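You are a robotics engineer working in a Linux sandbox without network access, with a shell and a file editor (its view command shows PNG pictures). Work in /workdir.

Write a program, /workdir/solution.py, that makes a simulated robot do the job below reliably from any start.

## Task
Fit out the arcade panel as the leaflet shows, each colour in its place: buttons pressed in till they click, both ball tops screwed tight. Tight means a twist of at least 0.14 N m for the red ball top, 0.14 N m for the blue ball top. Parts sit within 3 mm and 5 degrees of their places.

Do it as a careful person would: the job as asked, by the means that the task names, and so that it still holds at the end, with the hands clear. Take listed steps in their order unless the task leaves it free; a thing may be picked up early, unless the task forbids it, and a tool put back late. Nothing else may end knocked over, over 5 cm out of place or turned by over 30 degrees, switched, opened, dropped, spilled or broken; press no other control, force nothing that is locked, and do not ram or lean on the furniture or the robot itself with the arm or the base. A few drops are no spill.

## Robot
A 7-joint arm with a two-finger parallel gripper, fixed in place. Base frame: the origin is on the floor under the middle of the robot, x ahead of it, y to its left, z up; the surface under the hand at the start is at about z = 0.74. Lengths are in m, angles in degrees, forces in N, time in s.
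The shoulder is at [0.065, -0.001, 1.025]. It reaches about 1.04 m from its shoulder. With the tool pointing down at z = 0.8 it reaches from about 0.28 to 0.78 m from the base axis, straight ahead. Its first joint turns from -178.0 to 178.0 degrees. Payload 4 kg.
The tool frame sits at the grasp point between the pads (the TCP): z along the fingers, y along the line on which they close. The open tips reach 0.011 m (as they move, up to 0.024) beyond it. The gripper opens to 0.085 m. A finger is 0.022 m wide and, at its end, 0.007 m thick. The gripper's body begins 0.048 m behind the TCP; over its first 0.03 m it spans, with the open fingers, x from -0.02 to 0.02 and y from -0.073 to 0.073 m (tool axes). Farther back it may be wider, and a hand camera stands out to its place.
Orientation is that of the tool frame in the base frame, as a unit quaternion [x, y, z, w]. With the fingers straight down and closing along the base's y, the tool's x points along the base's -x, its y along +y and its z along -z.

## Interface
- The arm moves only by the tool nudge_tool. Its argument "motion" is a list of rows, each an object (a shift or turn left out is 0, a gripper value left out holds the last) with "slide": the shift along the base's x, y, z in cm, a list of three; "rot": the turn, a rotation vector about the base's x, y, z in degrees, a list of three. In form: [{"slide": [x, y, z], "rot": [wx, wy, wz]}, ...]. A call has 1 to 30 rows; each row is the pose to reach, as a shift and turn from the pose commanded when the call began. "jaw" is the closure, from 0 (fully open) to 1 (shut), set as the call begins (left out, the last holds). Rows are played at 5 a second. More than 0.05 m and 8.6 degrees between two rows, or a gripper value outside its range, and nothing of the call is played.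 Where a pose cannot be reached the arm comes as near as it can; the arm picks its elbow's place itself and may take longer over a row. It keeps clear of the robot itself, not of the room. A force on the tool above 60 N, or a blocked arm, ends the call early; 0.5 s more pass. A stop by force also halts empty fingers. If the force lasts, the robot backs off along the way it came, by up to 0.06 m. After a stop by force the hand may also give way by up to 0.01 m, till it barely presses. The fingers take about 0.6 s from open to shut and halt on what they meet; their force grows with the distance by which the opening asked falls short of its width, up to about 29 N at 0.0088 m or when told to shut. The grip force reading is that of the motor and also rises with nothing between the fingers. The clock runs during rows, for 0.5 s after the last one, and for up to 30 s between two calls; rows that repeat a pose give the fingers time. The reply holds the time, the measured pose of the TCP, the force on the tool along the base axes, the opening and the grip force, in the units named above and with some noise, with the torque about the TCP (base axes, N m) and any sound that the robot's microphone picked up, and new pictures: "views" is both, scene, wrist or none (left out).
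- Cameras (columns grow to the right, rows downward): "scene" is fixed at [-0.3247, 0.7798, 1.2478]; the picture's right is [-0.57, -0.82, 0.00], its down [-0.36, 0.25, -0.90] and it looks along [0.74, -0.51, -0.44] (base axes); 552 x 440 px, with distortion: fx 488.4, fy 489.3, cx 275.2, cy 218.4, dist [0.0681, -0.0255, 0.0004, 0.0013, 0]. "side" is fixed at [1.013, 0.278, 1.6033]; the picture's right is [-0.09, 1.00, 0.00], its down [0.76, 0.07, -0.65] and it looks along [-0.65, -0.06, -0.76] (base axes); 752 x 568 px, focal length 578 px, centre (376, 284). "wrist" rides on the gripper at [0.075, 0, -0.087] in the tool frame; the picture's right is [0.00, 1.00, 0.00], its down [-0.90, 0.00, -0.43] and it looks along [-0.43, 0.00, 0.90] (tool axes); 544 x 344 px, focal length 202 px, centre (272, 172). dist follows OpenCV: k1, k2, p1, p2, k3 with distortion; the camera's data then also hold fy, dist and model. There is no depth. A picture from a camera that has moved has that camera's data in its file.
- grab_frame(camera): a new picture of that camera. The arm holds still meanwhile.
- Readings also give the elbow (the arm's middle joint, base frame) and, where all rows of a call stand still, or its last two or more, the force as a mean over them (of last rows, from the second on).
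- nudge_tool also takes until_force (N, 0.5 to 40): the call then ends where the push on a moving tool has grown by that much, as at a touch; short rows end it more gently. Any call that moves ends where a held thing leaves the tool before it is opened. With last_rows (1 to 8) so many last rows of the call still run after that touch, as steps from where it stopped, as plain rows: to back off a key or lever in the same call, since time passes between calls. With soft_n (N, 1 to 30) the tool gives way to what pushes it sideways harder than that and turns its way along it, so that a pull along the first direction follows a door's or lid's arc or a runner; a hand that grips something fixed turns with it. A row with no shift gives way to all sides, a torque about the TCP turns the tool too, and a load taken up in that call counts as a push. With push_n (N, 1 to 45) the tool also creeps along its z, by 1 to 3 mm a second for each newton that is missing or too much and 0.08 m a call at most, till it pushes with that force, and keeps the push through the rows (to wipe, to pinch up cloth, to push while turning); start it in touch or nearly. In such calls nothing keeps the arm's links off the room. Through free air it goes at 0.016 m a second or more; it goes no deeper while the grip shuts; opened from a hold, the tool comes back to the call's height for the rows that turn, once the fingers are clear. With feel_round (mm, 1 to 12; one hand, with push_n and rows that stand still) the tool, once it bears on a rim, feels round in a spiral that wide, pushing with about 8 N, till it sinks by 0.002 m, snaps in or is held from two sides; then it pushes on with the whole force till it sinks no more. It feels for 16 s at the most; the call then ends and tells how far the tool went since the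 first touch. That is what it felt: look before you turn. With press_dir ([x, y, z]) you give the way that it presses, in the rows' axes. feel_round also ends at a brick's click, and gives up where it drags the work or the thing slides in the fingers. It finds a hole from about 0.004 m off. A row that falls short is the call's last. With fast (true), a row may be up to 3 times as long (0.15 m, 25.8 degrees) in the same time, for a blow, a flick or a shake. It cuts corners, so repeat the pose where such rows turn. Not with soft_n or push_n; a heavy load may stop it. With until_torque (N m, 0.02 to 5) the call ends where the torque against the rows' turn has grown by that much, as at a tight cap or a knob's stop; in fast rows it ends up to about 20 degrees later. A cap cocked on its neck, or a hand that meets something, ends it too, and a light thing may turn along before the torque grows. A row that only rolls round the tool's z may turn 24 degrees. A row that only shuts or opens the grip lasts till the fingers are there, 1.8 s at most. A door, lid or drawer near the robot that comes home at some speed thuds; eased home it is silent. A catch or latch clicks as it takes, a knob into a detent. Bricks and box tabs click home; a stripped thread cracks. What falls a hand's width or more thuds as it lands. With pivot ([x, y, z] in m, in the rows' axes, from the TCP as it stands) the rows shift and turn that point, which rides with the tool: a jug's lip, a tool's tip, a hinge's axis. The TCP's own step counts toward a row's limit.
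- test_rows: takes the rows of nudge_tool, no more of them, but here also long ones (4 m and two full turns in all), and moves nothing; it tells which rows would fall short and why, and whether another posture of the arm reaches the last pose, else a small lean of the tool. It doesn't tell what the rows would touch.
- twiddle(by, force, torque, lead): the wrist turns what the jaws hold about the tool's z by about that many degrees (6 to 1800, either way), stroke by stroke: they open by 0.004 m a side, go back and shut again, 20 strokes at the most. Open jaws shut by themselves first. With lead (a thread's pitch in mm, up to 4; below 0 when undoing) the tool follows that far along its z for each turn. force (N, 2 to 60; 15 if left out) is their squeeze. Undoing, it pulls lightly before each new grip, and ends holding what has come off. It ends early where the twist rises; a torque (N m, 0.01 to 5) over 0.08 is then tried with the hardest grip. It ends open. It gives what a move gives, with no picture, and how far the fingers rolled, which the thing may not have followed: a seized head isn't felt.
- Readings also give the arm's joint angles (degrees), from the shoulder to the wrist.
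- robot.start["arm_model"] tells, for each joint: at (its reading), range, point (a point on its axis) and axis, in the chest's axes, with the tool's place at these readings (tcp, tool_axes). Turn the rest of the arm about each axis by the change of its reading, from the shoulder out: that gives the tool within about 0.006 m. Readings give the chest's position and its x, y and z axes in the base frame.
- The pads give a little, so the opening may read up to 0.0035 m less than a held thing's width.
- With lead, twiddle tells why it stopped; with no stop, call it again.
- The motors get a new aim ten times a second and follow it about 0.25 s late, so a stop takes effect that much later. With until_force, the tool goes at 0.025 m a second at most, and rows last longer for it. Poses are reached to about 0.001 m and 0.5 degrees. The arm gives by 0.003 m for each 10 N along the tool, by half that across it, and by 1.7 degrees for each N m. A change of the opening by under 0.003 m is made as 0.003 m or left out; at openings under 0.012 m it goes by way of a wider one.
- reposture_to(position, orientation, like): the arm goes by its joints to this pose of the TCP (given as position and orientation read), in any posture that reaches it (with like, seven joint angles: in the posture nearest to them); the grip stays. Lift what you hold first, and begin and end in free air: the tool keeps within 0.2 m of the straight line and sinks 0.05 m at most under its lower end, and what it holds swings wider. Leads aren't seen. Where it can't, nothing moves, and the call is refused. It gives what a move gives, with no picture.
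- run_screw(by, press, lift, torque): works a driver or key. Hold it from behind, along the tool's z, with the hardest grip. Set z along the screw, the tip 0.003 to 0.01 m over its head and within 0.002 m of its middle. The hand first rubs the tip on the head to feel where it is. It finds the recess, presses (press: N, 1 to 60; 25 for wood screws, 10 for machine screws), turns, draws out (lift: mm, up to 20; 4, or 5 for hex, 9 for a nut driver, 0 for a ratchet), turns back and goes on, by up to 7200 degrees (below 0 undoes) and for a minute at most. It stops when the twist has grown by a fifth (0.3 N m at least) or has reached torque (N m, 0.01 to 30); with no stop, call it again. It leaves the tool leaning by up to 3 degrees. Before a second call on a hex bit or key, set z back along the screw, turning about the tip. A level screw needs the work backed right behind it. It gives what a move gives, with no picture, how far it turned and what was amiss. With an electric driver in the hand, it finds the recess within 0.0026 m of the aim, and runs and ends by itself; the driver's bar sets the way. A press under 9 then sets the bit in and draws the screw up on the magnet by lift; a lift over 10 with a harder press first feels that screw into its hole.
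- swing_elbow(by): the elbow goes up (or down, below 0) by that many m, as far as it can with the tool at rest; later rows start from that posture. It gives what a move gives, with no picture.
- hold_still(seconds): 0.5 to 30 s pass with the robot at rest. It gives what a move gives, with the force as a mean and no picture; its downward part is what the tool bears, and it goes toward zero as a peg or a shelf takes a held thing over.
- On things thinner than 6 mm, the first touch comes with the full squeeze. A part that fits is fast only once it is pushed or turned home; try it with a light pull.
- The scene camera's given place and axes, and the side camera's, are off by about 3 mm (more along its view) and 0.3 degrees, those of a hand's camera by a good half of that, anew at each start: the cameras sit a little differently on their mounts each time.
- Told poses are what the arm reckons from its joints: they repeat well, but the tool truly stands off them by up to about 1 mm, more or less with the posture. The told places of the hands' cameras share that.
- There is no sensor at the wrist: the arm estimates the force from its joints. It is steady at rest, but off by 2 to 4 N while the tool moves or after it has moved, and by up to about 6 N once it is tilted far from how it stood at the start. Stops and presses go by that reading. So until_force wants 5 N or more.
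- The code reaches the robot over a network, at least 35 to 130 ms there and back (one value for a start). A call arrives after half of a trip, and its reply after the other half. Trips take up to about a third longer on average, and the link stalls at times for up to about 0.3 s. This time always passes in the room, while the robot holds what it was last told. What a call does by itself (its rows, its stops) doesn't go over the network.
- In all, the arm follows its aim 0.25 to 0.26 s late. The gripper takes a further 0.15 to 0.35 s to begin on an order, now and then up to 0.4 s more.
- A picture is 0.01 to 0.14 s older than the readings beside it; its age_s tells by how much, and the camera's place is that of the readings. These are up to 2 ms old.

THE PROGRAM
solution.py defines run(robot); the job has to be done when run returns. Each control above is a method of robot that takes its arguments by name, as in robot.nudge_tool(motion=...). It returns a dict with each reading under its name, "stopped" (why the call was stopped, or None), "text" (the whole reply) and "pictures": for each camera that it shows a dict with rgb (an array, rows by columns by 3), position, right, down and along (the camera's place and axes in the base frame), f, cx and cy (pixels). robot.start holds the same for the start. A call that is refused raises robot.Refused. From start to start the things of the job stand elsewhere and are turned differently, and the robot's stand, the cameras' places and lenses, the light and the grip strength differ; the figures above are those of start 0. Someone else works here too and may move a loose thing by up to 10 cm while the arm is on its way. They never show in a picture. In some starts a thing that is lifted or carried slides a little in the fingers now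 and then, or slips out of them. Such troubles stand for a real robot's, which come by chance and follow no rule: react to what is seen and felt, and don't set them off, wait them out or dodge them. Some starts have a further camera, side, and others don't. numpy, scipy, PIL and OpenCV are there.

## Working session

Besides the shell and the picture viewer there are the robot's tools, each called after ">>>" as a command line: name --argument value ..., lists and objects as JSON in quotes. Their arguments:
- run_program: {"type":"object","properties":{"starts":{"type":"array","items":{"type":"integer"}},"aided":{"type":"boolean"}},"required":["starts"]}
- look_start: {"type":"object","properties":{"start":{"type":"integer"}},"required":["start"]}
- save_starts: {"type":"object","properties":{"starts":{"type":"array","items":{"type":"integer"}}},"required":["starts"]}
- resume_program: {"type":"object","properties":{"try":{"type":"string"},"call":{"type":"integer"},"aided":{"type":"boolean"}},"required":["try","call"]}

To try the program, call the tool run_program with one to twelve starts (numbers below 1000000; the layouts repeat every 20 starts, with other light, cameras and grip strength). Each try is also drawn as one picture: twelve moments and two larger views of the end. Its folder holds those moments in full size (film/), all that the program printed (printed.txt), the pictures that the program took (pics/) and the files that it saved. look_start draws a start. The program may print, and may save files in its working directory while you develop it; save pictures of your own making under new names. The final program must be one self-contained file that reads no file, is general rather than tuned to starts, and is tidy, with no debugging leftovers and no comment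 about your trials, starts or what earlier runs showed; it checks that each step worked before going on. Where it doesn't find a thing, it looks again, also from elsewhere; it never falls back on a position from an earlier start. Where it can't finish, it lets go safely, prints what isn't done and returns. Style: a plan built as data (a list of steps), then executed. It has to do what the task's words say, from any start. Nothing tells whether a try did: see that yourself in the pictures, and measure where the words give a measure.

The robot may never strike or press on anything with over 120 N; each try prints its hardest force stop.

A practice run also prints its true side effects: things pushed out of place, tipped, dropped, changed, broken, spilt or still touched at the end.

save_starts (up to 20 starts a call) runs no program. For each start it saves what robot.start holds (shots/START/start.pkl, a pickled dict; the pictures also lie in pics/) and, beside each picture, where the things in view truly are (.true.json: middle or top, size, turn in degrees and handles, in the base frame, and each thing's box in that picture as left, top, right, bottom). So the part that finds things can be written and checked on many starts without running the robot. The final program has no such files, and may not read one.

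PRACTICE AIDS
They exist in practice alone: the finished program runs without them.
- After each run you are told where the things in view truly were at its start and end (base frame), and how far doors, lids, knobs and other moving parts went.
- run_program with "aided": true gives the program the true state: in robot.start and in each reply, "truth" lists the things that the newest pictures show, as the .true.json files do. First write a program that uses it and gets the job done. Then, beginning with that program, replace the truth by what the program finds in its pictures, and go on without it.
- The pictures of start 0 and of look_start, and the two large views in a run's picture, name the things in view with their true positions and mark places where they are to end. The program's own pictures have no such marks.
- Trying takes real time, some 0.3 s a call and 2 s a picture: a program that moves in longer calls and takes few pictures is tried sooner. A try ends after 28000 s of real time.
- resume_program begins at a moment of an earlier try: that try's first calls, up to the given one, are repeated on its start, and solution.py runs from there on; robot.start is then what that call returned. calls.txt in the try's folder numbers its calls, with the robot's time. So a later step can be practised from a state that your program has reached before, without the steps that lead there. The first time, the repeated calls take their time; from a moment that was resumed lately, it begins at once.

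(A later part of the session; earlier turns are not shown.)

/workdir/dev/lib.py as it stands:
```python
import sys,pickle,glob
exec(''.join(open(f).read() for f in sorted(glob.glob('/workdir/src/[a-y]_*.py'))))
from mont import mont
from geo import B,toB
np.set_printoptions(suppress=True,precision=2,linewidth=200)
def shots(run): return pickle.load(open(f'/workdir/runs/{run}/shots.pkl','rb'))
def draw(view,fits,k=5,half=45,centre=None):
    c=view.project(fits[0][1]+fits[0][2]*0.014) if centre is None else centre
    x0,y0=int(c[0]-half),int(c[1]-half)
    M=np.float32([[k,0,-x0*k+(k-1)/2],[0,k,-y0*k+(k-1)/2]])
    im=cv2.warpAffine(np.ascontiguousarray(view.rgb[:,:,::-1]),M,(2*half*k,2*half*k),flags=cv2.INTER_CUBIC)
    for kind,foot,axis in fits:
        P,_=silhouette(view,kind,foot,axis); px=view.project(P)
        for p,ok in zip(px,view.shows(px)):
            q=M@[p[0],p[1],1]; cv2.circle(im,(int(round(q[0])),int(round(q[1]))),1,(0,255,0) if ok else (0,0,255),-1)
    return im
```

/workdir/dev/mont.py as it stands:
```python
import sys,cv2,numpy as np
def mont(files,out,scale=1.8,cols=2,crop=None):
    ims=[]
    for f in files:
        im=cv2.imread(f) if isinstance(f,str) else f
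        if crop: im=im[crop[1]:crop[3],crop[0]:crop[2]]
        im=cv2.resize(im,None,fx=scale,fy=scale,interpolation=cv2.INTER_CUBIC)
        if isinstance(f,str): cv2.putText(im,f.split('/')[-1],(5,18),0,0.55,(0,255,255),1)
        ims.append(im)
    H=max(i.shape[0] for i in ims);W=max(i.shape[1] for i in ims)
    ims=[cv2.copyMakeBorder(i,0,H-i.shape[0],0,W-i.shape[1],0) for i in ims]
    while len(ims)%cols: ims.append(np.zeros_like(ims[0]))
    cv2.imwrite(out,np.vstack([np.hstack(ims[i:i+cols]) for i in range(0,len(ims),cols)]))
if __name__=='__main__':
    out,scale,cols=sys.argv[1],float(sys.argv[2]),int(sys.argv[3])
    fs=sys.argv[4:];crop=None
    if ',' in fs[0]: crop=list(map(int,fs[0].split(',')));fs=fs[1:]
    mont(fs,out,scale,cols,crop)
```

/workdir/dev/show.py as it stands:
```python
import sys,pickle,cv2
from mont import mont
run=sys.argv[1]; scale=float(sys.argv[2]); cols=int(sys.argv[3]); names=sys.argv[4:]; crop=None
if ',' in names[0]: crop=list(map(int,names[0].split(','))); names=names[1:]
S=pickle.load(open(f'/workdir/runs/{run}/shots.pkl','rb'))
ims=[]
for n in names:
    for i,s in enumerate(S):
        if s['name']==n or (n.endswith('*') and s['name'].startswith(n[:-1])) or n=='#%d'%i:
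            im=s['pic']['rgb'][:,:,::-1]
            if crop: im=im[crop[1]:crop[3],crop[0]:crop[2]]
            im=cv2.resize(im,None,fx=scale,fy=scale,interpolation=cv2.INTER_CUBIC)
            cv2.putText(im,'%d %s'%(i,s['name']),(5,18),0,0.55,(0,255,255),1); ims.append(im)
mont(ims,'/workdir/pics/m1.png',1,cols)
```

```bash
cd /workdir && cat dev/e2.py dev/e3.py dev/e4.py dev/e5.py; ls start0/pics shots/3 shots/3/pics; cat runs/007_start0/printed.txt | cut -c1-260 | head -40
```

```text
def home(a,p,R,like):
    a.r=a.robot.reposture_to(position=list(map(float,p)),orientation=list(map(float,R.as_quat())),like=like)
    a.p,a.R=np.array(p),R; a.log('reposture')
def jaw(w): return float(np.clip(1-w/0.085,0,1))
def run(robot):
    a = Arm(robot)
    home(a,B(0,0.157,1.05),down(-135),[45,25,0,75,0,80,0])
    a.move(hold=1); a.snap('c0')
    for z in (0.95,):
      for y in (-135,-90,-45,0,-90,-180,-225,-270):
        a.move(B(0,0.14,z),down(y),hold=1); a.snap('cal%d'%y)
    a.move(B(0,0.14,0.95),down(-135))
    for u,y in ((-0.15,-135),(-0.15,-45),(-0.08,-45),(0.08,-45),(0.15,-135),(0.15,-225),(0.08,-225)):
        a.move(B(u,0.145,0.895),down(y),hold=1); a.snap('low%g_%d'%(u,y))
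    a.move(B(0,0.12,0.89),down(-135),jaw=1.0,hold=2); a.snap('closed')
    a.move(B(0,0.12,0.86),hold=1)
    a.move(B(0,0.12,0.84),step=0.001,until_force=5,tag='touch')
    a.move(hold=3,tag='still')
    for k in range(4):
        a.move(a.p-Z*0.0007,hold=2,tag='deeper')
    for k in range(8):
        a.move(a.p+Z*0.0007,hold=2,tag='up')
    a.move(B(0,0.12,0.89))
    a.move(B(0,0.0,0.89),jaw=jaw(0.05))
    a.move(B(0,0,0.83),hold=1); a.snap('overbutton')
    a.move(B(0,0,0.7985),hold=1); a.snap('atbutton')
    a.move(jaw=1.0,hold=3); a.snap('gripped')
    a.move(B(0,0,0.90)); a.snap('held')
    pic=robot.start['pictures']['scene']
    tgt=pic['position']+0.22*pic['along']-0.085*pic['down']+Z*0.02
    a.move(B(0,0,1.05)); a.move(B(-0.3,0,1.2)); a.move(tgt,down(-35+180-360),hold=1); a.snap('show1','scene')
    a.move(tgt,down(-125),hold=1); a.snap('show2','scene')
    a.move(B(-0.3,0,1.2),down(-135)); a.move(B(-0.1,0.1,1.0))
    H=B(-0.002-0.125,0.1565-0.039,0)
    a.move(H+Z*0.90,down(-45),hold=1); a.snap('overhole')
    a.move(H+Z*0.872,hold=1); a.snap('overhole2')
    for k in range(26):
        a.move(a.p-Z*0.001,hold=1,tag='in'); 
        if 'sound' in a.r['text'] or 'click' in a.r['text']: print(a.r['text'])
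        if abs(a.r['contact_force'][2])>25: break
    a.snap('inserted')
    a.move(jaw=jaw(0.042),hold=2)
    a.move(H+Z*0.90,hold=1); a.snap('after')
def Pn(u,v,z): return B(-0.0002+u/1000,0.1553+v/1000,0.827+z/1000)
def Bd(u,v,z): return B(-0.0002+u/1000,v/1000,0.757+z/1000)
def run(robot):
    a = Arm(robot)
    home(a,B(0,0.157,1.05),down(-135),[45,25,0,75,0,80,0])
    # button 1: stepwise
    a.move(Bd(0,0,90),jaw=jaw(0.05)); a.move(Bd(0,0,43),hold=1); a.move(jaw=1.0,hold=1); a.move(Bd(0,0,140))
    a.move(Pn(-125,-39,60),hold=1); a.snap('overhole'); a.move(Pn(-125,-39,45),hold=1)
    for k in range(13):
        a.move(a.p-Z*0.002,hold=0,tag='in')
        if abs(a.r['contact_force'][2])>15: break
    a.snap('inserted')
    a.move(jaw=jaw(0.042),hold=1); a.move(Pn(-125,-39,70)); a.snap('after')
    a.move(jaw=1.0,hold=1); a.move(Pn(-125,-39,45))
    a.move(Pn(-125,-39,28),step=0.002,until_force=5,tag='touch')
    for k in range(12):
        a.move(a.p-Z*0.001,hold=0,tag='press')
        if abs(a.r['contact_force'][2])>30: break
    a.move(Pn(-125,-39,70),jaw=jaw(0.05)); a.snap('after2')
    # sleeve
    a.move(Pn(-125,-39,100)); a.move(Bd(-89,0,170)); a.move(Bd(-89,0,90),jaw=jaw(0.035),hold=1); a.snap('oversleeve'); a.move(Bd(-89,0,42),hold=1); a.move(jaw=1.0,hold=1,tag='sleeve'); a.snap('sleeve')
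    a.move(Bd(-89,0,70),step=0.005); a.move(Bd(-89,0,170)); a.move(Pn(-195,-11,100)); a.move(Pn(-195,-11,76),hold=1); a.snap('overshaft')
    a.move(Pn(-195,-11,34),step=0.003,until_force=6,tag='sleeve down'); a.snap('sleeveon')
    a.move(jaw=jaw(0.03),hold=1); a.move(Pn(-195,-11,100),jaw=jaw(0.03)); a.snap('sleeveafter')
    # disc
    a.move(Bd(-155,0,170)); a.move(Bd(-155,0,90),jaw=jaw(0.056),hold=1); a.snap('overdisc'); a.move(Bd(-155,0,37),hold=1); a.move(jaw=1.0,hold=1,tag='disc'); a.snap('disc')
    a.move(Bd(-155,0,60),step=0.005); a.move(Bd(-155,0,170)); a.move(Pn(-195,-11,100)); a.move(Pn(-195,-11,63),hold=1); a.snap('overshaft2')
    a.move(Pn(-195,-11,20),step=0.003,until_force=6,tag='disc down'); a.snap('discon')
    a.move(a.p+Z*0.001)
    a.move(jaw=jaw(0.05),hold=1); a.move(Pn(-195,-11,100),jaw=jaw(0.05)); a.snap('discafter')
    # ball
    a.move(Bd(-221,0,170)); a.move(Bd(-221,0,90),jaw=jaw(0.052),hold=1); a.snap('overball'); a.move(Bd(-221,0,36),hold=1); a.move(jaw=1.0,hold=1,tag='ball'); a.snap('ball')
    a.move(Bd(-221,0,60),step=0.005); a.move(Bd(-221,0,170)); a.move(Pn(-195,-11,100)); a.move(Pn(-195,-11,72),hold=1); a.snap('overshaft3')
    a.move(Pn(-195,-11,52),step=0.002,until_force=5,tag='ball down'); a.snap('ballon')
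    for k in range(3):
        a.r=robot.twiddle(by=1800,force=15,torque=0.18,lead=1.0); a.log('twiddle'); print(a.r['text']); a.sync(); a.snap('tw%d'%k)
    a.move(Pn(-195,-11,120)); a.snap('end')
def Pn(u,v,z): return B(-0.0002+u/1000,0.1553+v/1000,0.827+z/1000)
def Bd(u,v,z): return B(-0.0002+u/1000,v/1000,0.757+z/1000)
def run(robot):
    a = Arm(robot)
    home(a,B(0,0.157,1.05),down(-135),[45,25,0,75,0,80,0])
    a.move(Bd(0,0,90),jaw=jaw(0.05)); a.move(Bd(0,0,35),hold=1); a.move(jaw=1.0,hold=1); a.move(Bd(0,0,140)); a.snap('held')
    a.move(Pn(-125,-39,60))
    for off in (1,2,3,4):
        a.move(Pn(-125+off,-39,39),hold=1); a.move(Pn(-125+off,-39,29),step=0.002,until_force=6,tag='X button off %g'%off); a.move(Pn(-125+off,-39,40))
    a.move(Pn(-125,-39,39),hold=1); a.move(Pn(-125,-39,29),step=0.002,until_force=6,tag='X button in'); 
    a.move(jaw=jaw(0.039),hold=1); a.move(Pn(-125,-39,60)); a.snap('after')
    a.move(Pn(-125,-39,45),jaw=1.0,hold=2); a.move(Pn(-125,-39,20),step=0.003,until_force=22,tag='X press'); a.move(hold=1,tag='X still')
    a.move(Pn(-125,-39,100)); a.move(Bd(-89,0,170)); a.move(Bd(-89,0,90),jaw=jaw(0.035),hold=1); a.move(Bd(-89,0,42),hold=1); a.move(jaw=1.0,hold=1,tag='sleeve')
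    a.move(Bd(-89,0,70),step=0.005); a.move(Bd(-89,0,170)); a.move(Pn(-195,-11,100))
    for off in (1,2,3,0):
        a.move(Pn(-195+off,-11,76),hold=1); a.move(Pn(-195+off,-11,50),step=0.003,until_force=6,tag='X sleeve off %g'%off)
        if off: a.move(Pn(-195+off,-11,76))
    a.move(Pn(-195,-11,36),step=0.003)
    a.move(jaw=jaw(0.03),hold=1); a.move(Pn(-195,-11,100),jaw=jaw(0.03))
    a.move(Bd(-155,0,170)); a.move(Bd(-155,0,90),jaw=jaw(0.056),hold=1); a.move(Bd(-155,0,35),hold=1); a.move(jaw=1.0,hold=1,tag='disc')
    a.move(Bd(-155,0,60),step=0.005); a.move(Bd(-155,0,170)); a.move(Pn(-195,-11,100))
    for off in (1,2,0):
        a.move(Pn(-195+off,-11,60),hold=1); a.move(Pn(-195+off,-11,40),step=0.003,until_force=5,tag='X disc off %g'%off); a.snap('disc%d'%off)
        if off: a.move(Pn(-195+off,-11,60))
    a.move(Pn(-195,-11,24),step=0.003)
    a.move(jaw=jaw(0.05),hold=1); a.move(Pn(-195,-11,100),jaw=jaw(0.05))
    a.move(Bd(-221,0,170)); a.move(Bd(-221,0,90),jaw=jaw(0.052),hold=1); a.snap('overball'); a.move(Bd(-221,0,34),hold=1); a.move(jaw=1.0,hold=1,tag='ball'); a.snap('ball')
    a.move(Bd(-221,0,60),step=0.005); a.move(Bd(-221,0,170)); a.move(Pn(-195,-11,100),down(-45)); a.move(Pn(-195,-11,70),hold=1)
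    a.move(Pn(-195,-11,52),step=0.002,until_force=5,tag='X ball down'); a.snap('ballon')
    for k in range(12):
        p=a.p.copy()
        def roll(deg,**kw):
            n=int(np.ceil(abs(deg)/24))
            a.r=robot.nudge_tool(motion=[dict(rot=[0,0,deg*(i+1)/n]) for i in range(n)],**kw); a.sync(); a.log('X roll %d'%deg); print('   X J',a.r['joint angles'])
        roll(-216,push_n=4,until_torque=0.2)
        if a.r['stopped']: break
        a.move(jaw=jaw(0.045),hold=1); roll(216); a.snap('ball%d'%k); a.move(jaw=1.0,hold=1)
    a.move(hold=2,tag='X still')
    for k in range(24):
        a.move(R=Rot.from_euler('z',-3,degrees=True)*a.R,tag='X twist %d'%k); print('   X yaw',np.round((Rot.from_quat(a.r['orientation'])*a.R.inv()).as_rotvec(degrees=True),2))
    a.move(jaw=jaw(0.05),hold=1); a.snap('tight')
    a.move(Pn(-195,-11,120)); a.snap('end')
def Pn(u,v,z): return B(-0.0002+u/1000,0.1553+v/1000,0.827+z/1000)
def Bd(u,v,z): return B(-0.0002+u/1000,v/1000,0.757+z/1000)
def run(robot):
    a = Arm(robot)
    odd=robot.start['position'][0]>0.3
    home(a,B(-0.2,0.05,1.0),down(-135),[60,25,0,75,0,80,0])
    a.move(Bd(-221,0,90),jaw=jaw(0.052),hold=1); a.snap('overball'); a.move(Bd(-221,0,36),hold=1); a.move(jaw=1.0,hold=1,tag='X ball'); a.snap('ball')
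    a.move(Bd(-221,0,60),step=0.005); a.move(Bd(-221,0,170)); a.move(Pn(-195,-11,100)); a.move(Pn(-195,-11,70),hold=1)
    a.move(Pn(-195,-11,52),step=0.002,until_force=5,tag='X ball down'); a.snap('ballon')
    for k in range(6):
        a.r=robot.twiddle(by=1800,force=15,torque=0.3 if odd else 0.2,lead=1.0); a.sync(); a.log('X twiddle'); a.snap('tw%d'%k)
        if a.r['stopped']: break
    a.move(R=down(-90)); a.move(R=down(-135));a.move(jaw=1.0,hold=3,tag='X still')
    for k in range(20):
        a.move(R=Rot.from_euler('z',-1 if k<8 else -4,degrees=True)*a.R,tag='X twist %d'%k)
    a.move(jaw=jaw(0.05),hold=1,tag='X open'); a.snap('tight')
shots/3:
pics
start.pkl

shots/3/pics:
000_scene.json
000_scene.png
000_scene.true.json
000_side.json
000_side.png
000_side.true.json
000_wrist.json
000_wrist.png
000_wrist.true.json

start0/pics:
000_scene.json
000_scene.png
000_side.json
000_side.png
000_wrist.json
000_wrist.png
reposture t=6.7 wall=7572 p [-200.    49.4 1000. ] err [-0.4 -0.4  0. ] F [0.3, 0.7, -0.5] T [-0.09, 0.23, 0.11] open 0.0851 gf 0.0  
 t=8.7 wall=7575 p [-220.8   -0.   847.1] err [ 0.3 -0.3  0.1] F [1.0, 0.4, 0.6] T [0.06, 0.19, 0.23] open 0.052 gf 0.1  
 t=9.9 wall=7578 p [-221.3    0.1  793.1] err [0.  0.1 0.1] F [2.5, -0.5, -0.3] T [0.13, 0.51, 0.12] open 0.0525 gf 0.1  
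X ball t=11.3 wall=7580 p [-221.3    0.1  793.1] err [0.  0.2 0.1] F [2.5, -0.6, -0.3] T [0.14, 0.51, 0.11] open 0.0347 gf 28.9  {'mean force': [2.48, -0.55, -0.34]}
 t=13.1 wall=7585 p [-221.2   -0.1  816.9] err [-0.1 -0.1 -0.1] F [1.3, 1.6, -0.1] T [-0.23, 0.24, 0.13] open 0.0347 gf 28.6  
 t=14.4 wall=7587 p [-221.1   -0.2  927.1] err [-0.1 -0.2  0.1] F [1.0, 1.8, -0.4] T [-0.17, 0.25, 0.07] open 0.0347 gf 28.7  
 t=15.8 wall=7590 p [-194.9  144.   926.7] err [-0.  -0.4 -0.3] F [1.2, -0.5, -1.4] T [0.1, 0.39, 0.03] open 0.0347 gf 28.9  
 t=16.8 wall=7591 p [-194.9  144.   897.4] err [-0.  -0.4  0.4] F [1.4, 0.3, -1.3] T [-0.07, 0.36, 0.18] open 0.0347 gf 28.8  
X ball down t=18.1 wall=7595 p [-195.   145.   892.9] err [ 0.6  0.3 13.9] F [0.9, 0.6, 0.1] T [-0.16, 0.35, 0.01] open 0.0347 gf 29.1 stopped in row 4: the force on the tool changed by as much as was asked; the commanded pose now lies on the row's line, as fa
X twiddle t=81.5 wall=7724 p [-194.9  144.6  891.4] err [0. 0. 0.] F [1.5, -0.3, -0.2] T [0.16, 0.32, -0.02] open 0.0509 gf 0.1  {'mean force': [1.49, -0.3, -0.19], 'fingers rolled': 890.0, 'strokes': 6}
X twiddle t=142.0 wall=7853 p [-195.   144.5  890. ] err [0. 0. 0.] F [1.0, 2.0, 1.2] T [-0.34, 0.2, 0.11] open 0.0509 gf 0.1  {'mean force': [1.04, 1.95, 1.12], 'fingers rolled': 720.0, 'strokes': 5}
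X twiddle t=194.6 wall=7957 p [-195.   144.2  889.8] err [0. 0. 0.] F [1.0, 1.1, -0.2] T [-0.14, 0.12, 0.1] open 0.0512 gf 0.0 the twist at the wrist rose to the torque asked for {'mean force': [0.86, 1.1, -0.2], 'fingers rolled': 399.0, 'strokes': 5}
 t=195.7 wall=7960 p [-195.1  144.2  889.9] err [-0.1  0.   0.1] F [2.0, 0.6, 1.1] T [-0.12, 0.34, 0.26] open 0.0512 gf 0.1  
 t=197.5 wall=7962 p [-194.7  143.8  890.1] err [-0.1 -0.5  0.3] F [0.6, 1.7, 0.0] T [-0.23, 0.18, 0.12] open 0.0512 gf 0.0  
X still t=199.4 wall=7967 p [-194.8  144.2  890.2] err [ 0.1 -0.2  0.4] F [0.9, 1.4, 0.1] T [-0.28, 0.17, 0.14] open 0.0347 gf 28.3  {'mean force': [0.73, 1.44, -0.02]}
X twist 0 t=200.2 wall=7969 p [-194.9  144.1  890.2] err [ 0.  -0.2  0.4] F [0.8, 1.8, -0.2] T [-0.34, 0.04, 0.41] open 0.0347 gf 28.6  
X twist 1 t=201.0 wall=7972 p [-194.9  144.1  890.2] err [ 0.  -0.2  0.4] F [0.4, 1.8, 0.2] T [-0.26, 0.06, 0.47] open 0.0347 gf 28.3  
X twist 2 t=201.8 wall=7974 p [-194.9  144.1  890.2] err [ 0.  -0.2  0.4] F [0.4, 1.9, 0.4] T [-0.26, 0.13, 0.46] open 0.0347 gf 29.1  
X twist 3 t=202.6 wall=7976 p [-194.9  144.1  890.2] err [ 0.  -0.2  0.4] F [0.3, 2.1, 0.0] T [-0.35, -0.05, 0.4] open 0.0347 gf 28.8  
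X twist 4 t=203.4 wall=7979 p [-194.9  144.1  890.2] err [ 0.  -0.2  0.4] F [0.3, 2.3, -0.1] T [-0.32, 0.06, 0.34] open 0.0347 gf 28.6  
X twist 5 t=204.2 wall=7981 p [-194.9  144.1  890.2] err [ 0.  -0.2  0.4] F [0.7, 1.9, 0.0] T [-0.33, 0.13, 0.44] open 0.0347 gf 28.9  
X twist 6 t=205.0 wall=7984 p [-194.9  144.1  890.2] err [ 0.  -0.2  0.4] F [0.4, 1.9, -0.2] T [-0.31, 0.14, 0.51] open 0.0347 gf 28.5  
X twist 7 t=205.9 wall=7988 p [-194.9  144.1  890.2] err [ 0.  -0.2  0.4] F [0.5, 2.0, 0.0] T [-0.32, -0.04, 0.87] open 0.0347 gf 28.7  
X twist 8 t=206.7 wall=7991 p [-194.9  144.1  890.1] err [ 0.  -0.2  0.3] F [0.4, 1.4, 0.4] T [-0.17, 0.26, 0.64] open 0.0347 gf 28.3  
X twist 9 t=207.5 wall=7993 p [-194.9  144.   890.1] err [-0.1 -0.2  0.3] F [0.4, 1.4, 0.4] T [-0.21, 0.11, 0.52] open 0.0344 gf 28.6  
X twist 10 t=208.3 wall=7995 p [-194.9  144.   890. ] err [-0.1 -0.2  0.2] F [1.0, 1.0, 0.2] T [-0.09, 0.19, 0.51] open 0.0339 gf 29.0  
X twist 11 t=209.2 wall=7998 p [-195.  144.  890.] err [-0.2 -0.2  0.2] F [0.9, 1.3, 0.1] T [-0.24, 0.18, 0.83] open 0.0339 gf 28.9  
X twist 12 t=210.0 wall=8001 p [-195.1  144.   889.9] err [-0.2 -0.1  0.1] F [1.0, 0.8, -0.1] T [0.05, 0.18, 0.96] open 0.0344 gf 28.8  
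X twist 13 t=210.8 wall=8003 p [-195.2  144.   889.8] err [-0.3 -0.1  0. ] F [0.8, 0.0, -0.4] T [-0.03, 0.22, 0.7] open 0.0347 gf 28.2  
X twist 14 t=211.6 wall=8005 p [-195.2  143.9  889.7] err [-0.4 -0.1 -0.1] F [0.4, 0.1, 0.3] T [-0.02, 0.12, 0.58] open 0.0347 gf 28.5  
X twist 15 t=212.4 wall=8008 p [-195.3  144.   889.7] err [-0.4  0.  -0.1] F [1.0, 1.0, 0.2] T [-0.19, 0.16, 0.6] open 0.0347 gf 28.6  
X twist 16 t=213.2 wall=8010 p [-195.1  144.2  889.6] err [-0.1  0.  -0.2] F [1.5, 0.6, -0.1] T [-0.16, 0.1, 0.44] open 0.0344 gf 28.6  
X twist 17 t=213.9 wall=8013 p [-195.   144.4  889.6] err [ 0.1  0.1 -0.2] F [0.6, -0.6, 1.0] T [0.12, 0.12, 0.56] open 0.0339 gf 29.2  
X twist 18 t=214.7 wall=8015 p [-195.   144.4  889.6] err [ 0.1  0.1 -0.2] F [0.8, -1.1, 1.2] T [0.08, 0.24, 0.62] open 0.0336 gf 29.3  
X twist 19 t=215.5 wall=8018 p [-195.   144.4  889.5] err [ 0.1  0.1 -0.3] F [0.8, -0.4, 1.2] T [0.06, 0.01, 0.75] open 0.0339 gf 28.6  
X open t=216.9 wall=8021 p [-195.1  144.3  889.5] err [ 0.   0.1 -0.3] F [0.1, 0.3, 0.8] T [-0.01, -0.04, 0.07] open 0.0504 gf 0.0  {'mean force': [0.34, -0.01, 0.96]}
```

View /workdir/start0/pics/000_side.png

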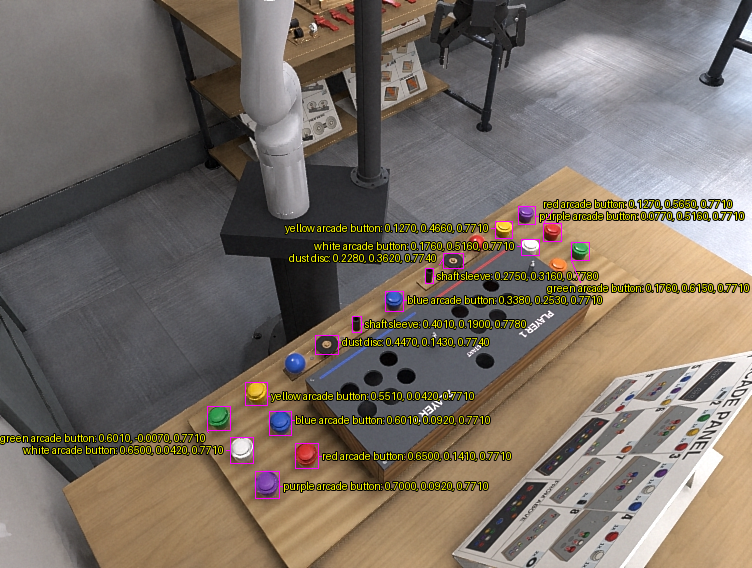

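View /workdir/start0/pics/000_scene.png

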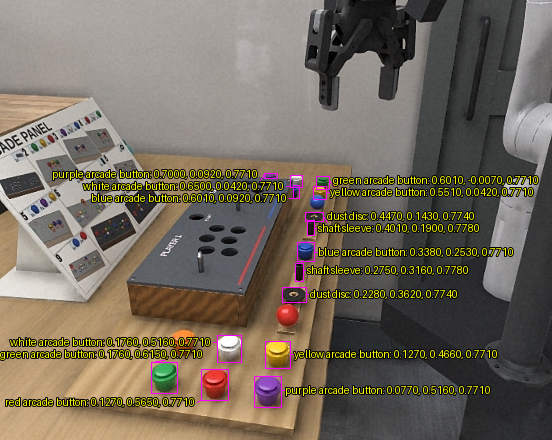

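```bash
cd /workdir/dev && python3 -c "
import pickle
for r in ('002_start0','004_start0','005_start0','006_start0'):
    S=pickle.load(open(f'../runs/{r}/shots.pkl','rb')); print(r,[s['name'] for s in S])
" && python3 show.py 004_start0 1.6 2 '#0' '#1' '#3' '#9' '#10' overbutton
```

```text
002_start0 ['high', 'highvert', 'mid-0.33', 'mid-0.13', 'mid0.13', 'mid0.33', 'row0.155', 'row0', 'row-0.155', 'leaf', 'leaf2', 'leaf3']
004_start0 ['c0', 'cal-135', 'cal-90', 'cal-45', 'cal0', 'cal-90', 'cal-180', 'cal-225', 'cal-270', 'low-0.15_-135', 'low-0.15_-45', 'low-0.08_-45', 'low0.08_-45', 'low0.15_-135', 'low0.15_-225', 'low0.08_-225', 'closed', 'overbutton', 'atbutton', 'gripped', 'held', 'show1', 'show2', 'overhole', 'overhole2', 'inserted', 'after']
005_start0 ['overhole', 'inserted', 'after', 'after2', 'oversleeve', 'sleeve', 'overshaft', 'sleeveon', 'sleeveafter', 'overdisc', 'disc', 'overshaft2', 'discon', 'discafter', 'overball', 'ball', 'overshaft3', 'ballon', 'tw0', 'tw1', 'tw2', 'end']
006_start0 ['held', 'after', 'disc1', 'disc2', 'disc0', 'overball', 'ball', 'ballon', 'ball0', 'ball1', 'ball2', 'ball3', 'ball4', 'ball5', 'ball6', 'ball7', 'tight', 'end']
```

View /workdir/pics/m1.png

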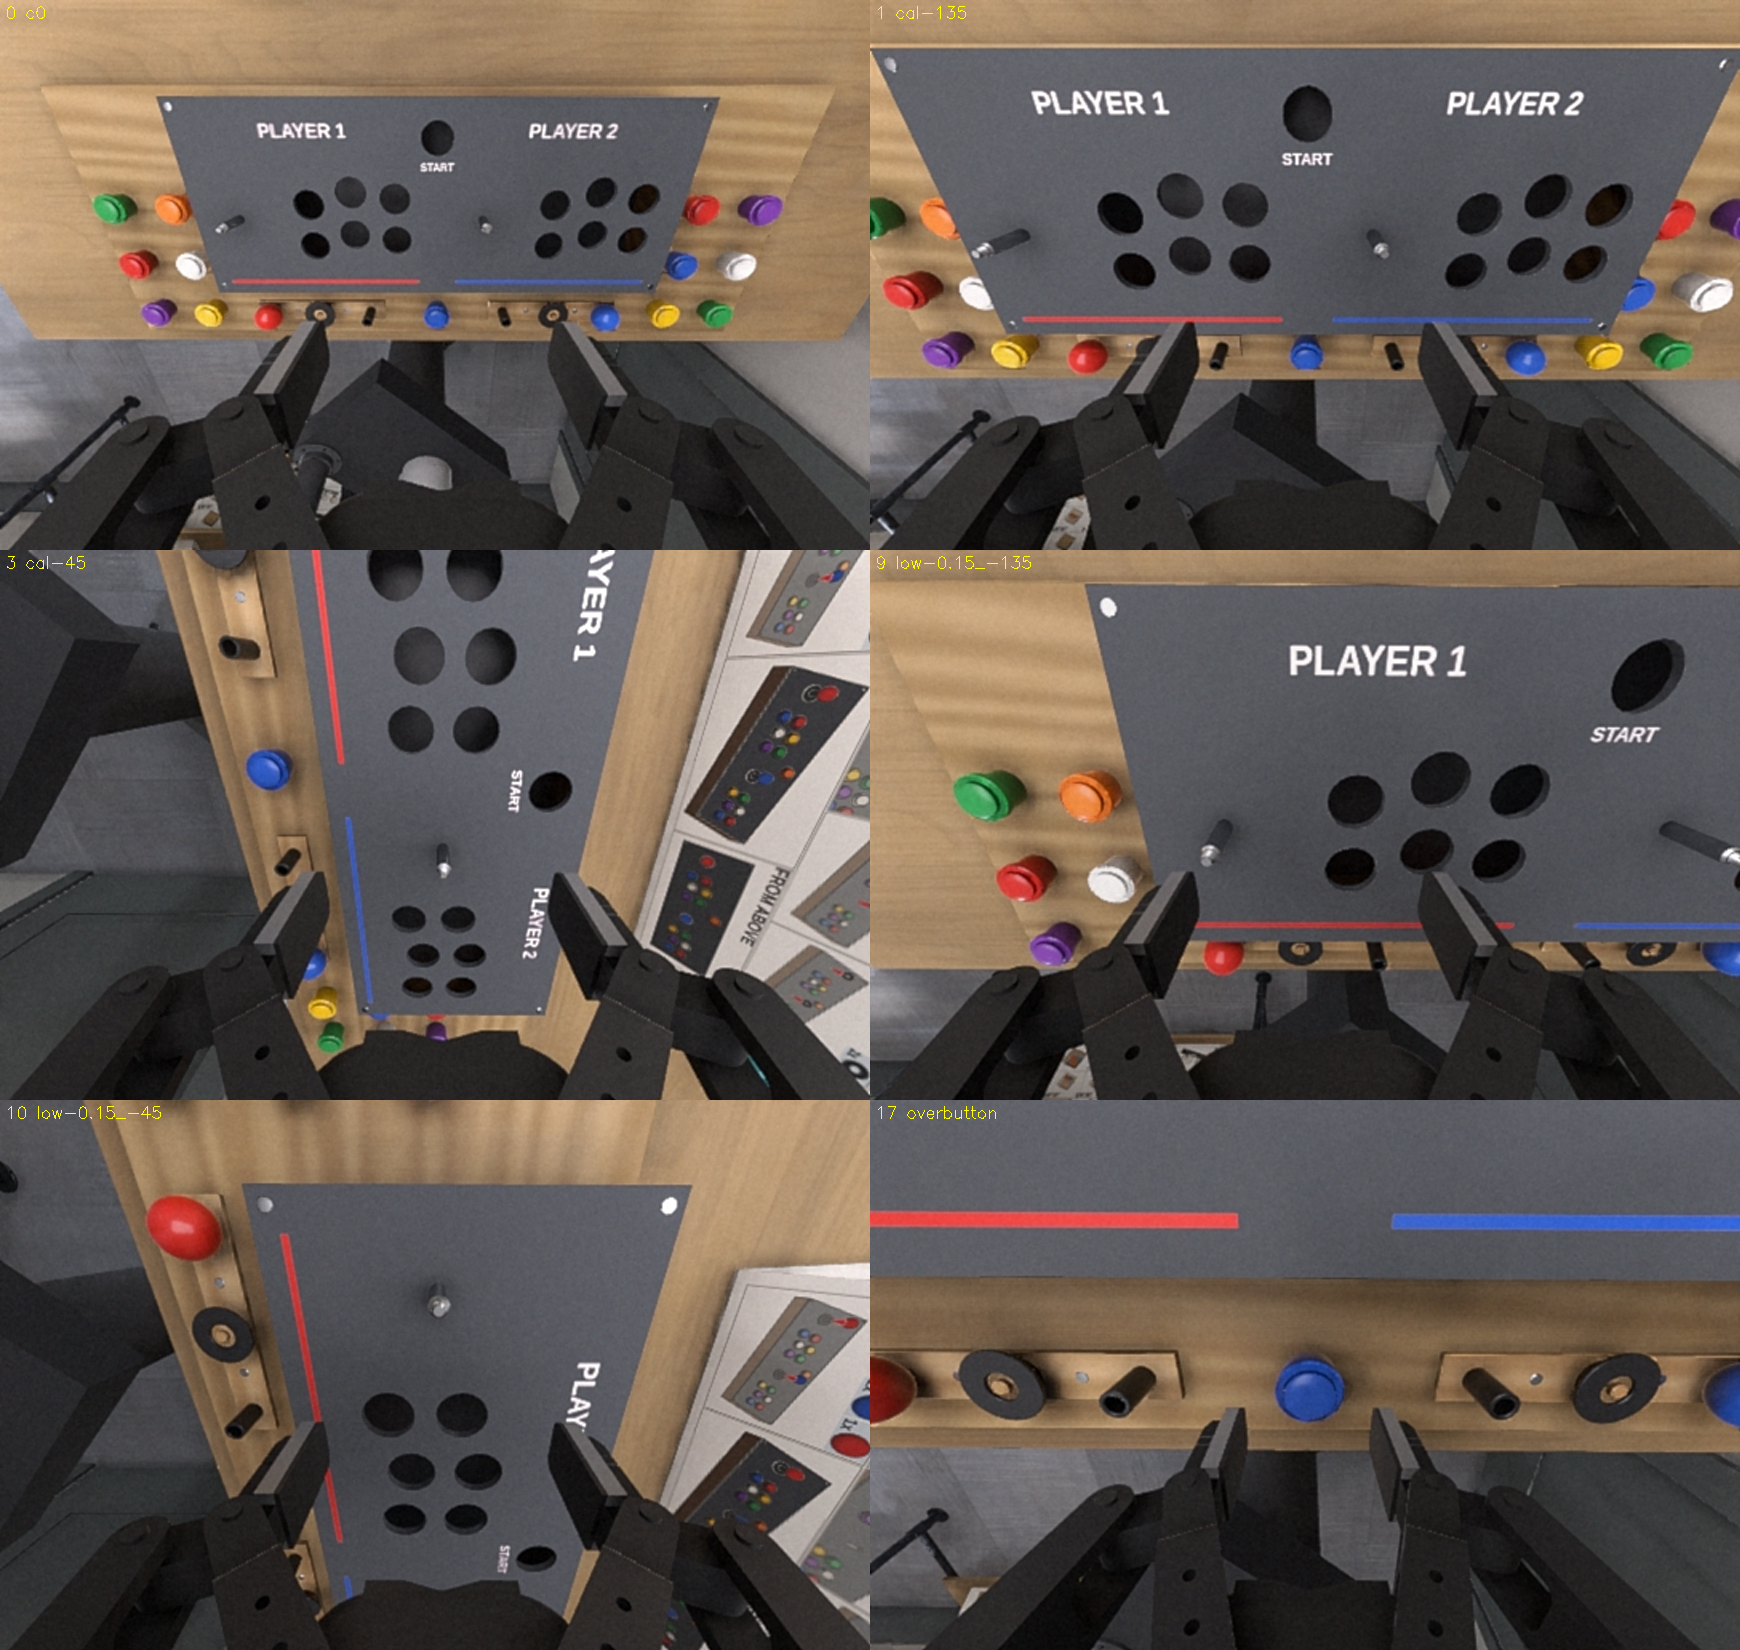

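```bash
cd /workdir/dev && python3 show.py 002_start0 2.4 1 leaf2 leaf3; python3 - <<'E'
import pickle,numpy as np
for s in range(20):
    st=pickle.load(open(f'/workdir/shots/{s}/start.pkl','rb'))
    print(s,st['position'],st['joint angles'],list(st['pictures']),st['chest position'],[round(st['pictures'][k]['f']) for k in st['pictures']])
print(st.keys()); print(st['arm_model']); print({k:v for k,v in st['pictures']['wrist'].items() if k!='rgb'})
E
```

```text
0 [0.1077, 0.3605, 1.1241] [81.6, 6.8, -0.8, 84.9, 0.1, 88.4, 97.6] ['scene', 'wrist', 'side'] [0.0, 0.0, 1.0248] [488, 202, 578]
1 [0.3886, 0.312, 1.1225] [43.1, 19.4, -0.4, 68.8, 0.1, 91.9, 136.5] ['scene', 'wrist', 'side'] [0.0, 0.0001, 1.0246] [528, 202, 646]
2 [0.4169, 0.193, 1.081] [-0.2, 16.8, -38.7, 84.1, 10.5, 82.8, 141.2] ['scene', 'wrist', 'side'] [-0.0, 0.0, 1.0248] [514, 202, 679]
3 [0.3811, 0.257, 1.1321] [36.4, 13.4, -2.9, 75.2, 0.7, 91.4, 140.8] ['scene', 'wrist', 'side'] [-0.0001, 0.0002, 1.0249] [580, 202, 526]
4 [0.3335, 0.174, 1.1333] [23.2, 1.6, -9.4, 88.9, 0.3, 89.6, 147.5] ['scene', 'wrist', 'side'] [0.0001, 0.0001, 1.0248] [488, 202, 780]
5 [0.4317, -0.037, 1.128] [52.8, 33.1, 103.8, 84.3, -32.9, 102.3, -134.3] ['scene', 'wrist', 'side'] [0.0, 0.0, 1.0249] [516, 202, 780]
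6 [0.4504, 0.091, 1.0551] [-31.0, 24.7, -65.2, 88.5, 22.5, 81.3, 144.3] ['scene', 'wrist', 'side'] [0.0001, -0.0001, 1.0248] [495, 202, 780]
7 [0.1151, 0.3582, 1.0959] [80.5, 6.9, -0.6, 90.0, 0.0, 83.2, 98.9] ['scene', 'wrist', 'side'] [0.0001, -0.0, 1.0249] [580, 202, 590]
8 [0.3447, 0.3042, 1.0861] [44.2, 14.5, -3.4, 82.2, 0.8, 83.4, 132.4] ['scene', 'wrist', 'side'] [0.0001, -0.0001, 1.0246] [580, 202, 631]
9 [0.0875, 0.3662, 1.0985] [85.5, 7.4, 0.0, 88.8, 0.0, 83.8, 94.5] ['scene', 'wrist', 'side'] [-0.0, 0.0001, 1.025] [484, 202, 599]
10 [0.0897, 0.3656, 1.1223] [83.9, 7.2, -1.5, 84.7, 0.2, 88.1, 94.6] ['scene', 'wrist', 'side'] [0.0, 0.0, 1.025] [517, 202, 665]
11 [0.4205, 0.187, 1.0854] [-2.5, 17.1, -40.8, 83.3, 11.1, 83.7, 141.6] ['scene', 'wrist', 'side'] [0.0001, -0.0001, 1.0248] [569, 202, 541]
12 [0.4477, 0.1056, 1.0789] [-29.4, 24.6, -67.3, 84.7, 22.7, 85.6, 142.3] ['scene', 'wrist', 'side'] [0.0001, -0.0, 1.0248] [578, 202, 780]
13 [0.3229, 0.3269, 1.0736] [51.6, 15.0, 0.8, 83.8, -0.2, 81.2, 129.2] ['scene', 'wrist', 'side'] [0.0001, -0.0, 1.0249] [580, 202, 718]
14 [0.4012, 0.2244, 1.1044] [18.0, 14.3, -20.3, 80.2, 4.9, 86.4, 141.9] ['scene', 'wrist', 'side'] [0.0, 0.0, 1.0249] [580, 202, 780]
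15 [0.3386, 0.3112, 1.0869] [45.1, 14.6, -4.0, 81.9, 1.0, 83.5, 131.0] ['scene', 'wrist', 'side'] [0.0001, 0.0001, 1.0248] [526, 202, 613]
16 [0.4334, 0.1537, 1.1227] [-6.5, 16.0, -39.9, 77.4, 10.2, 90.1, 147.8] ['scene', 'wrist', 'side'] [0.0001, -0.0001, 1.0249] [508, 202, 780]
17 [0.2802, 0.2516, 1.121] [47.9, 2.8, -0.8, 89.9, 0.1, 87.3, 131.3] ['scene', 'wrist', 'side'] [-0.0001, -0.0001, 1.0248] [507, 202, 619]
18 [0.264, 0.3764, 1.027] [60.9, 17.6, -0.6, 89.0, 0.2, 73.4, 118.4] ['scene', 'wrist', 'side'] [-0.0001, 0.0, 1.0248] [548, 202, 700]
19 [0.1082, 0.3602, 1.1297] [81.8, 6.7, -0.5, 83.9, 0.1, 89.4, 97.7] ['scene', 'wrist', 'side'] [0.0001, 0.0001, 1.0248] [580, 202, 567]
dict_keys(['stopped', 'text', 'time', 'position', 'orientation', 'contact_force', 'wrist_torque', 'opening', 'grasp_force', 'joint angles', 'elbow', 'chest position', 'chest axes', 'pictures', 'arm_model'])
{'at': [81.76, 6.73, -0.49, 83.92, 0.06, 89.35, 97.75], 'range': [[-175.0, 175.0], [-126.0, 126.0], [-175.0, 175.0], [2.0, 145.0], [-175.0, 175.0], [-117.0, 117.0], [-175.0, 175.0]], 'point': [[0.06, 0.0, -0.1284], [0.0653, -0.0008, 0.0], [0.0752, 0.0227, 0.2089], [0.0724, 0.0479, 0.4179], [0.0942, 0.2553, 0.4155], [0.1083, 0.3603, 0.4144], [0.1082, 0.3603, 0.2469]], 'axis': [[0.0, 0.0, 1.0], [-0.9897, 0.1433, 0.0], [-0.0168, -0.1159, -0.9931], [-0.9908, 0.135, 0.001], [-0.135, -0.9908, 0.0112], [-0.9909, 0.135, -0.0001], [-0.0001, -0.0001, 1.0]], 'slides': [False, False, False, False, False, False, False], 'tcp': [0.1082, 0.3604, 0.1049], 'tool_axes': [[-1.0, 0.0001, -0.0001], [0.0001, 1.0, 0.0001], [0.0001, 0.0001, -1.0]]}
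{'position': array([0.0329, 0.3608, 1.2174]), 'right': array([-4.e-04,  1.e+00,  1.e-03]), 'down': array([ 0.9029, -0.    ,  0.4299]), 'along': array([ 0.4299,  0.0012, -0.9029]), 'f': 202.3, 'cx': 272.0, 'cy': 172.0, 'age_s': 0.051}
```

View /workdir/pics/m1.png

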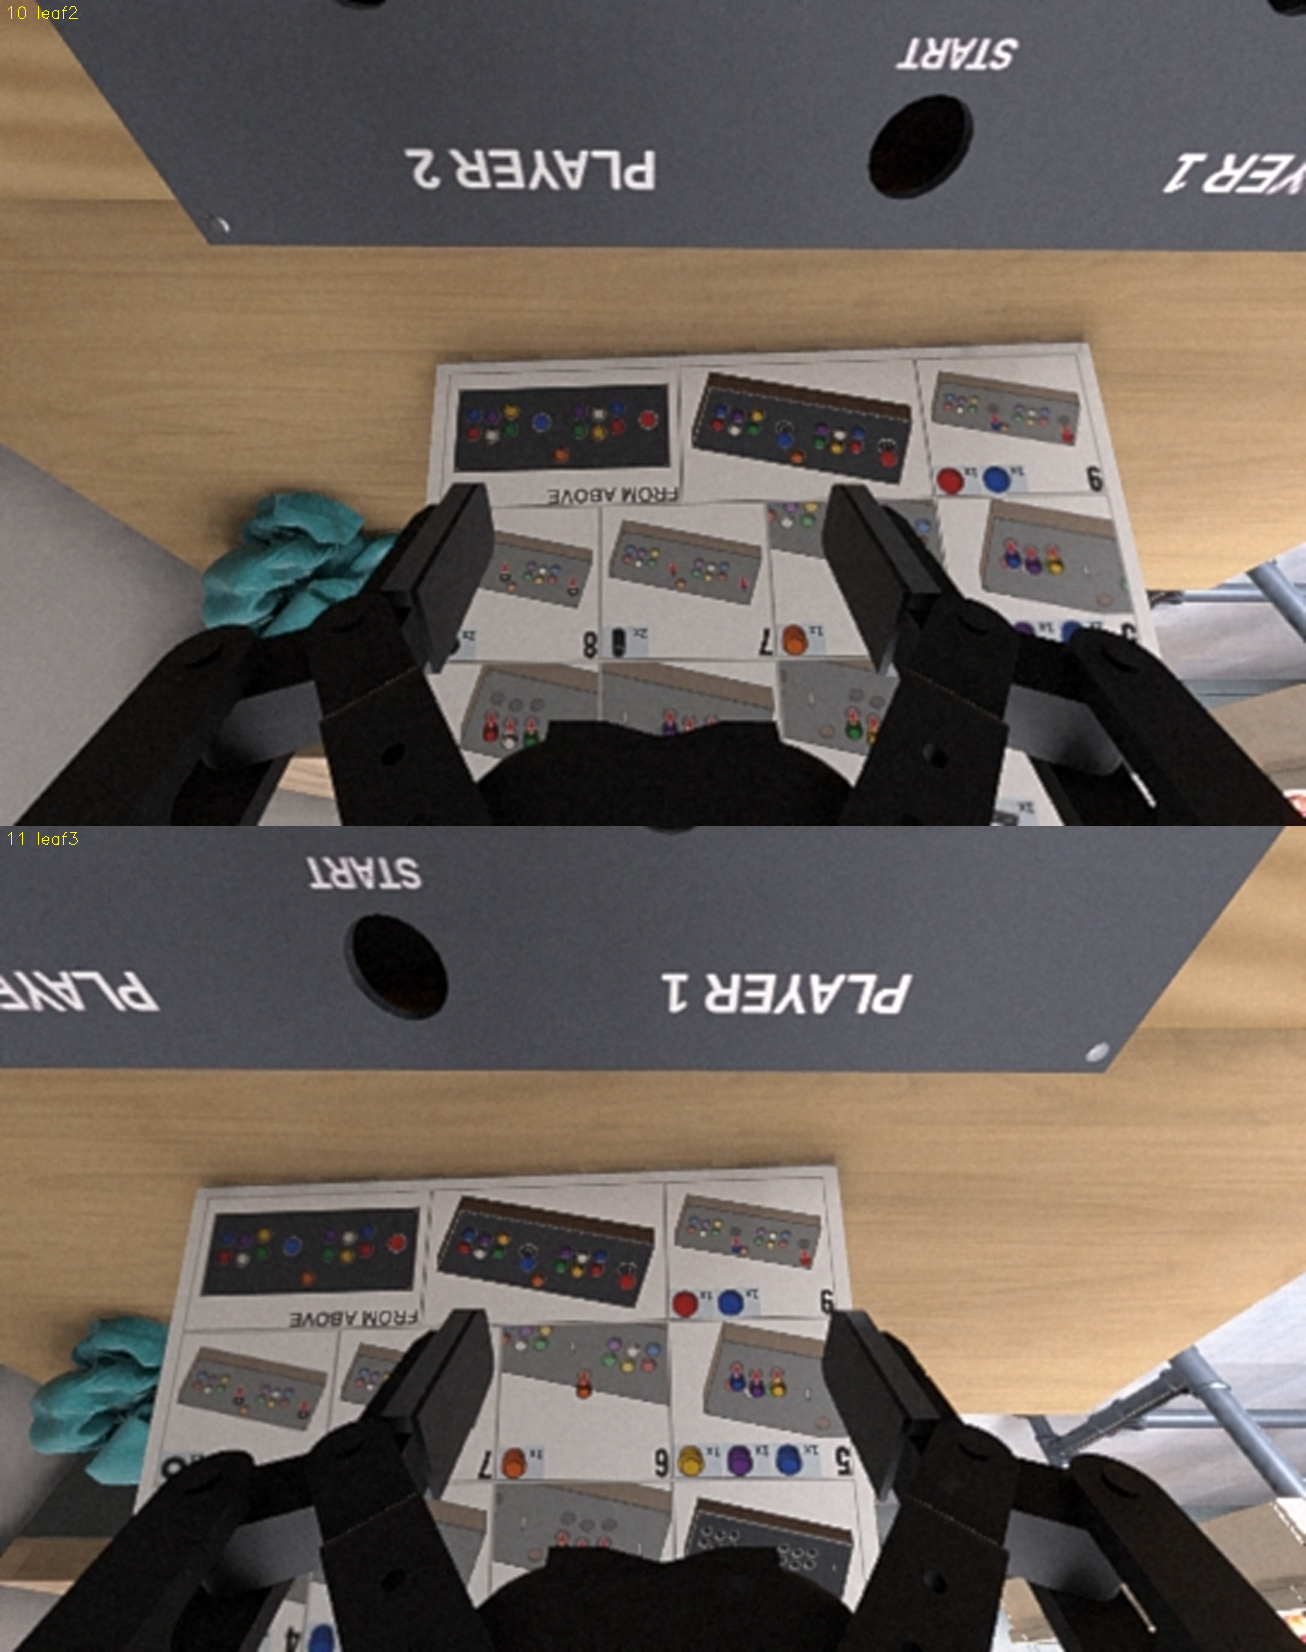

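```bash
cd /workdir/dev && python3 show.py 005_start0 2.4 3 150,60,394,260 overhole after2 sleeve overshaft sleeveafter disc overshaft2 discafter ball overshaft3 tw2 end; cat t4.py
```

```text
from lib import *
m=np.array([-1.52,0.5,-2.47,0.12,-0.04,-0.19])
ims=[]
S=shots('002_start0')
for name,kind,f in (('red ball','ball',B(-.221,0,.763)),('blue ball','ball',B(.221,0,.763)),('blue','button',B(0,0,.757)),('yellow','button',B(-.3,0,.757)),('white','button',B(-.3,0.07,.757)),('sleeve','sleeve',B(-.089,0,.763)),('disc','disc',B(-.155,0,.773))):
    V=[View(s['pic'],m) for s in S[2:9]]
    for v in V: v.free[200:]=0
    foot,ax,sh=fit_outline(V,kind,f,slides=np.eye(3),reaches=(4,3,2,2))
    print(name,toB(foot)*1000,sh)
    V=[v for v in V if v.shows(v.project(foot),30)]
    ims.append(draw(V[-1],[(kind,foot,ax)]))
for run in ('005_start0','006_start0'):
  for s in shots(run):
    if s['name'][:2]=='tw' or s['name'][:4] in('ball','end','tigh') and s['name']!='ball':
        v=View(s['pic'],m)
        foot,ax,sh=fit_outline([v],'ball',B(-.1952,.1443,.859),slides=[UP],reaches=(6,3,2,2))
        f2,ax,sh2=fit_outline([v],'ball',foot,slides=np.eye(3),reaches=(3,2,2))
        print(run,s['name'],round(foot[2]*1000-827,2),round(sh,2),toB(f2)*1000,round(sh2,2))
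ims.append(draw(v,[('ball',foot,ax)]))
mont(ims,'../pics/m1.png',1,4)
```

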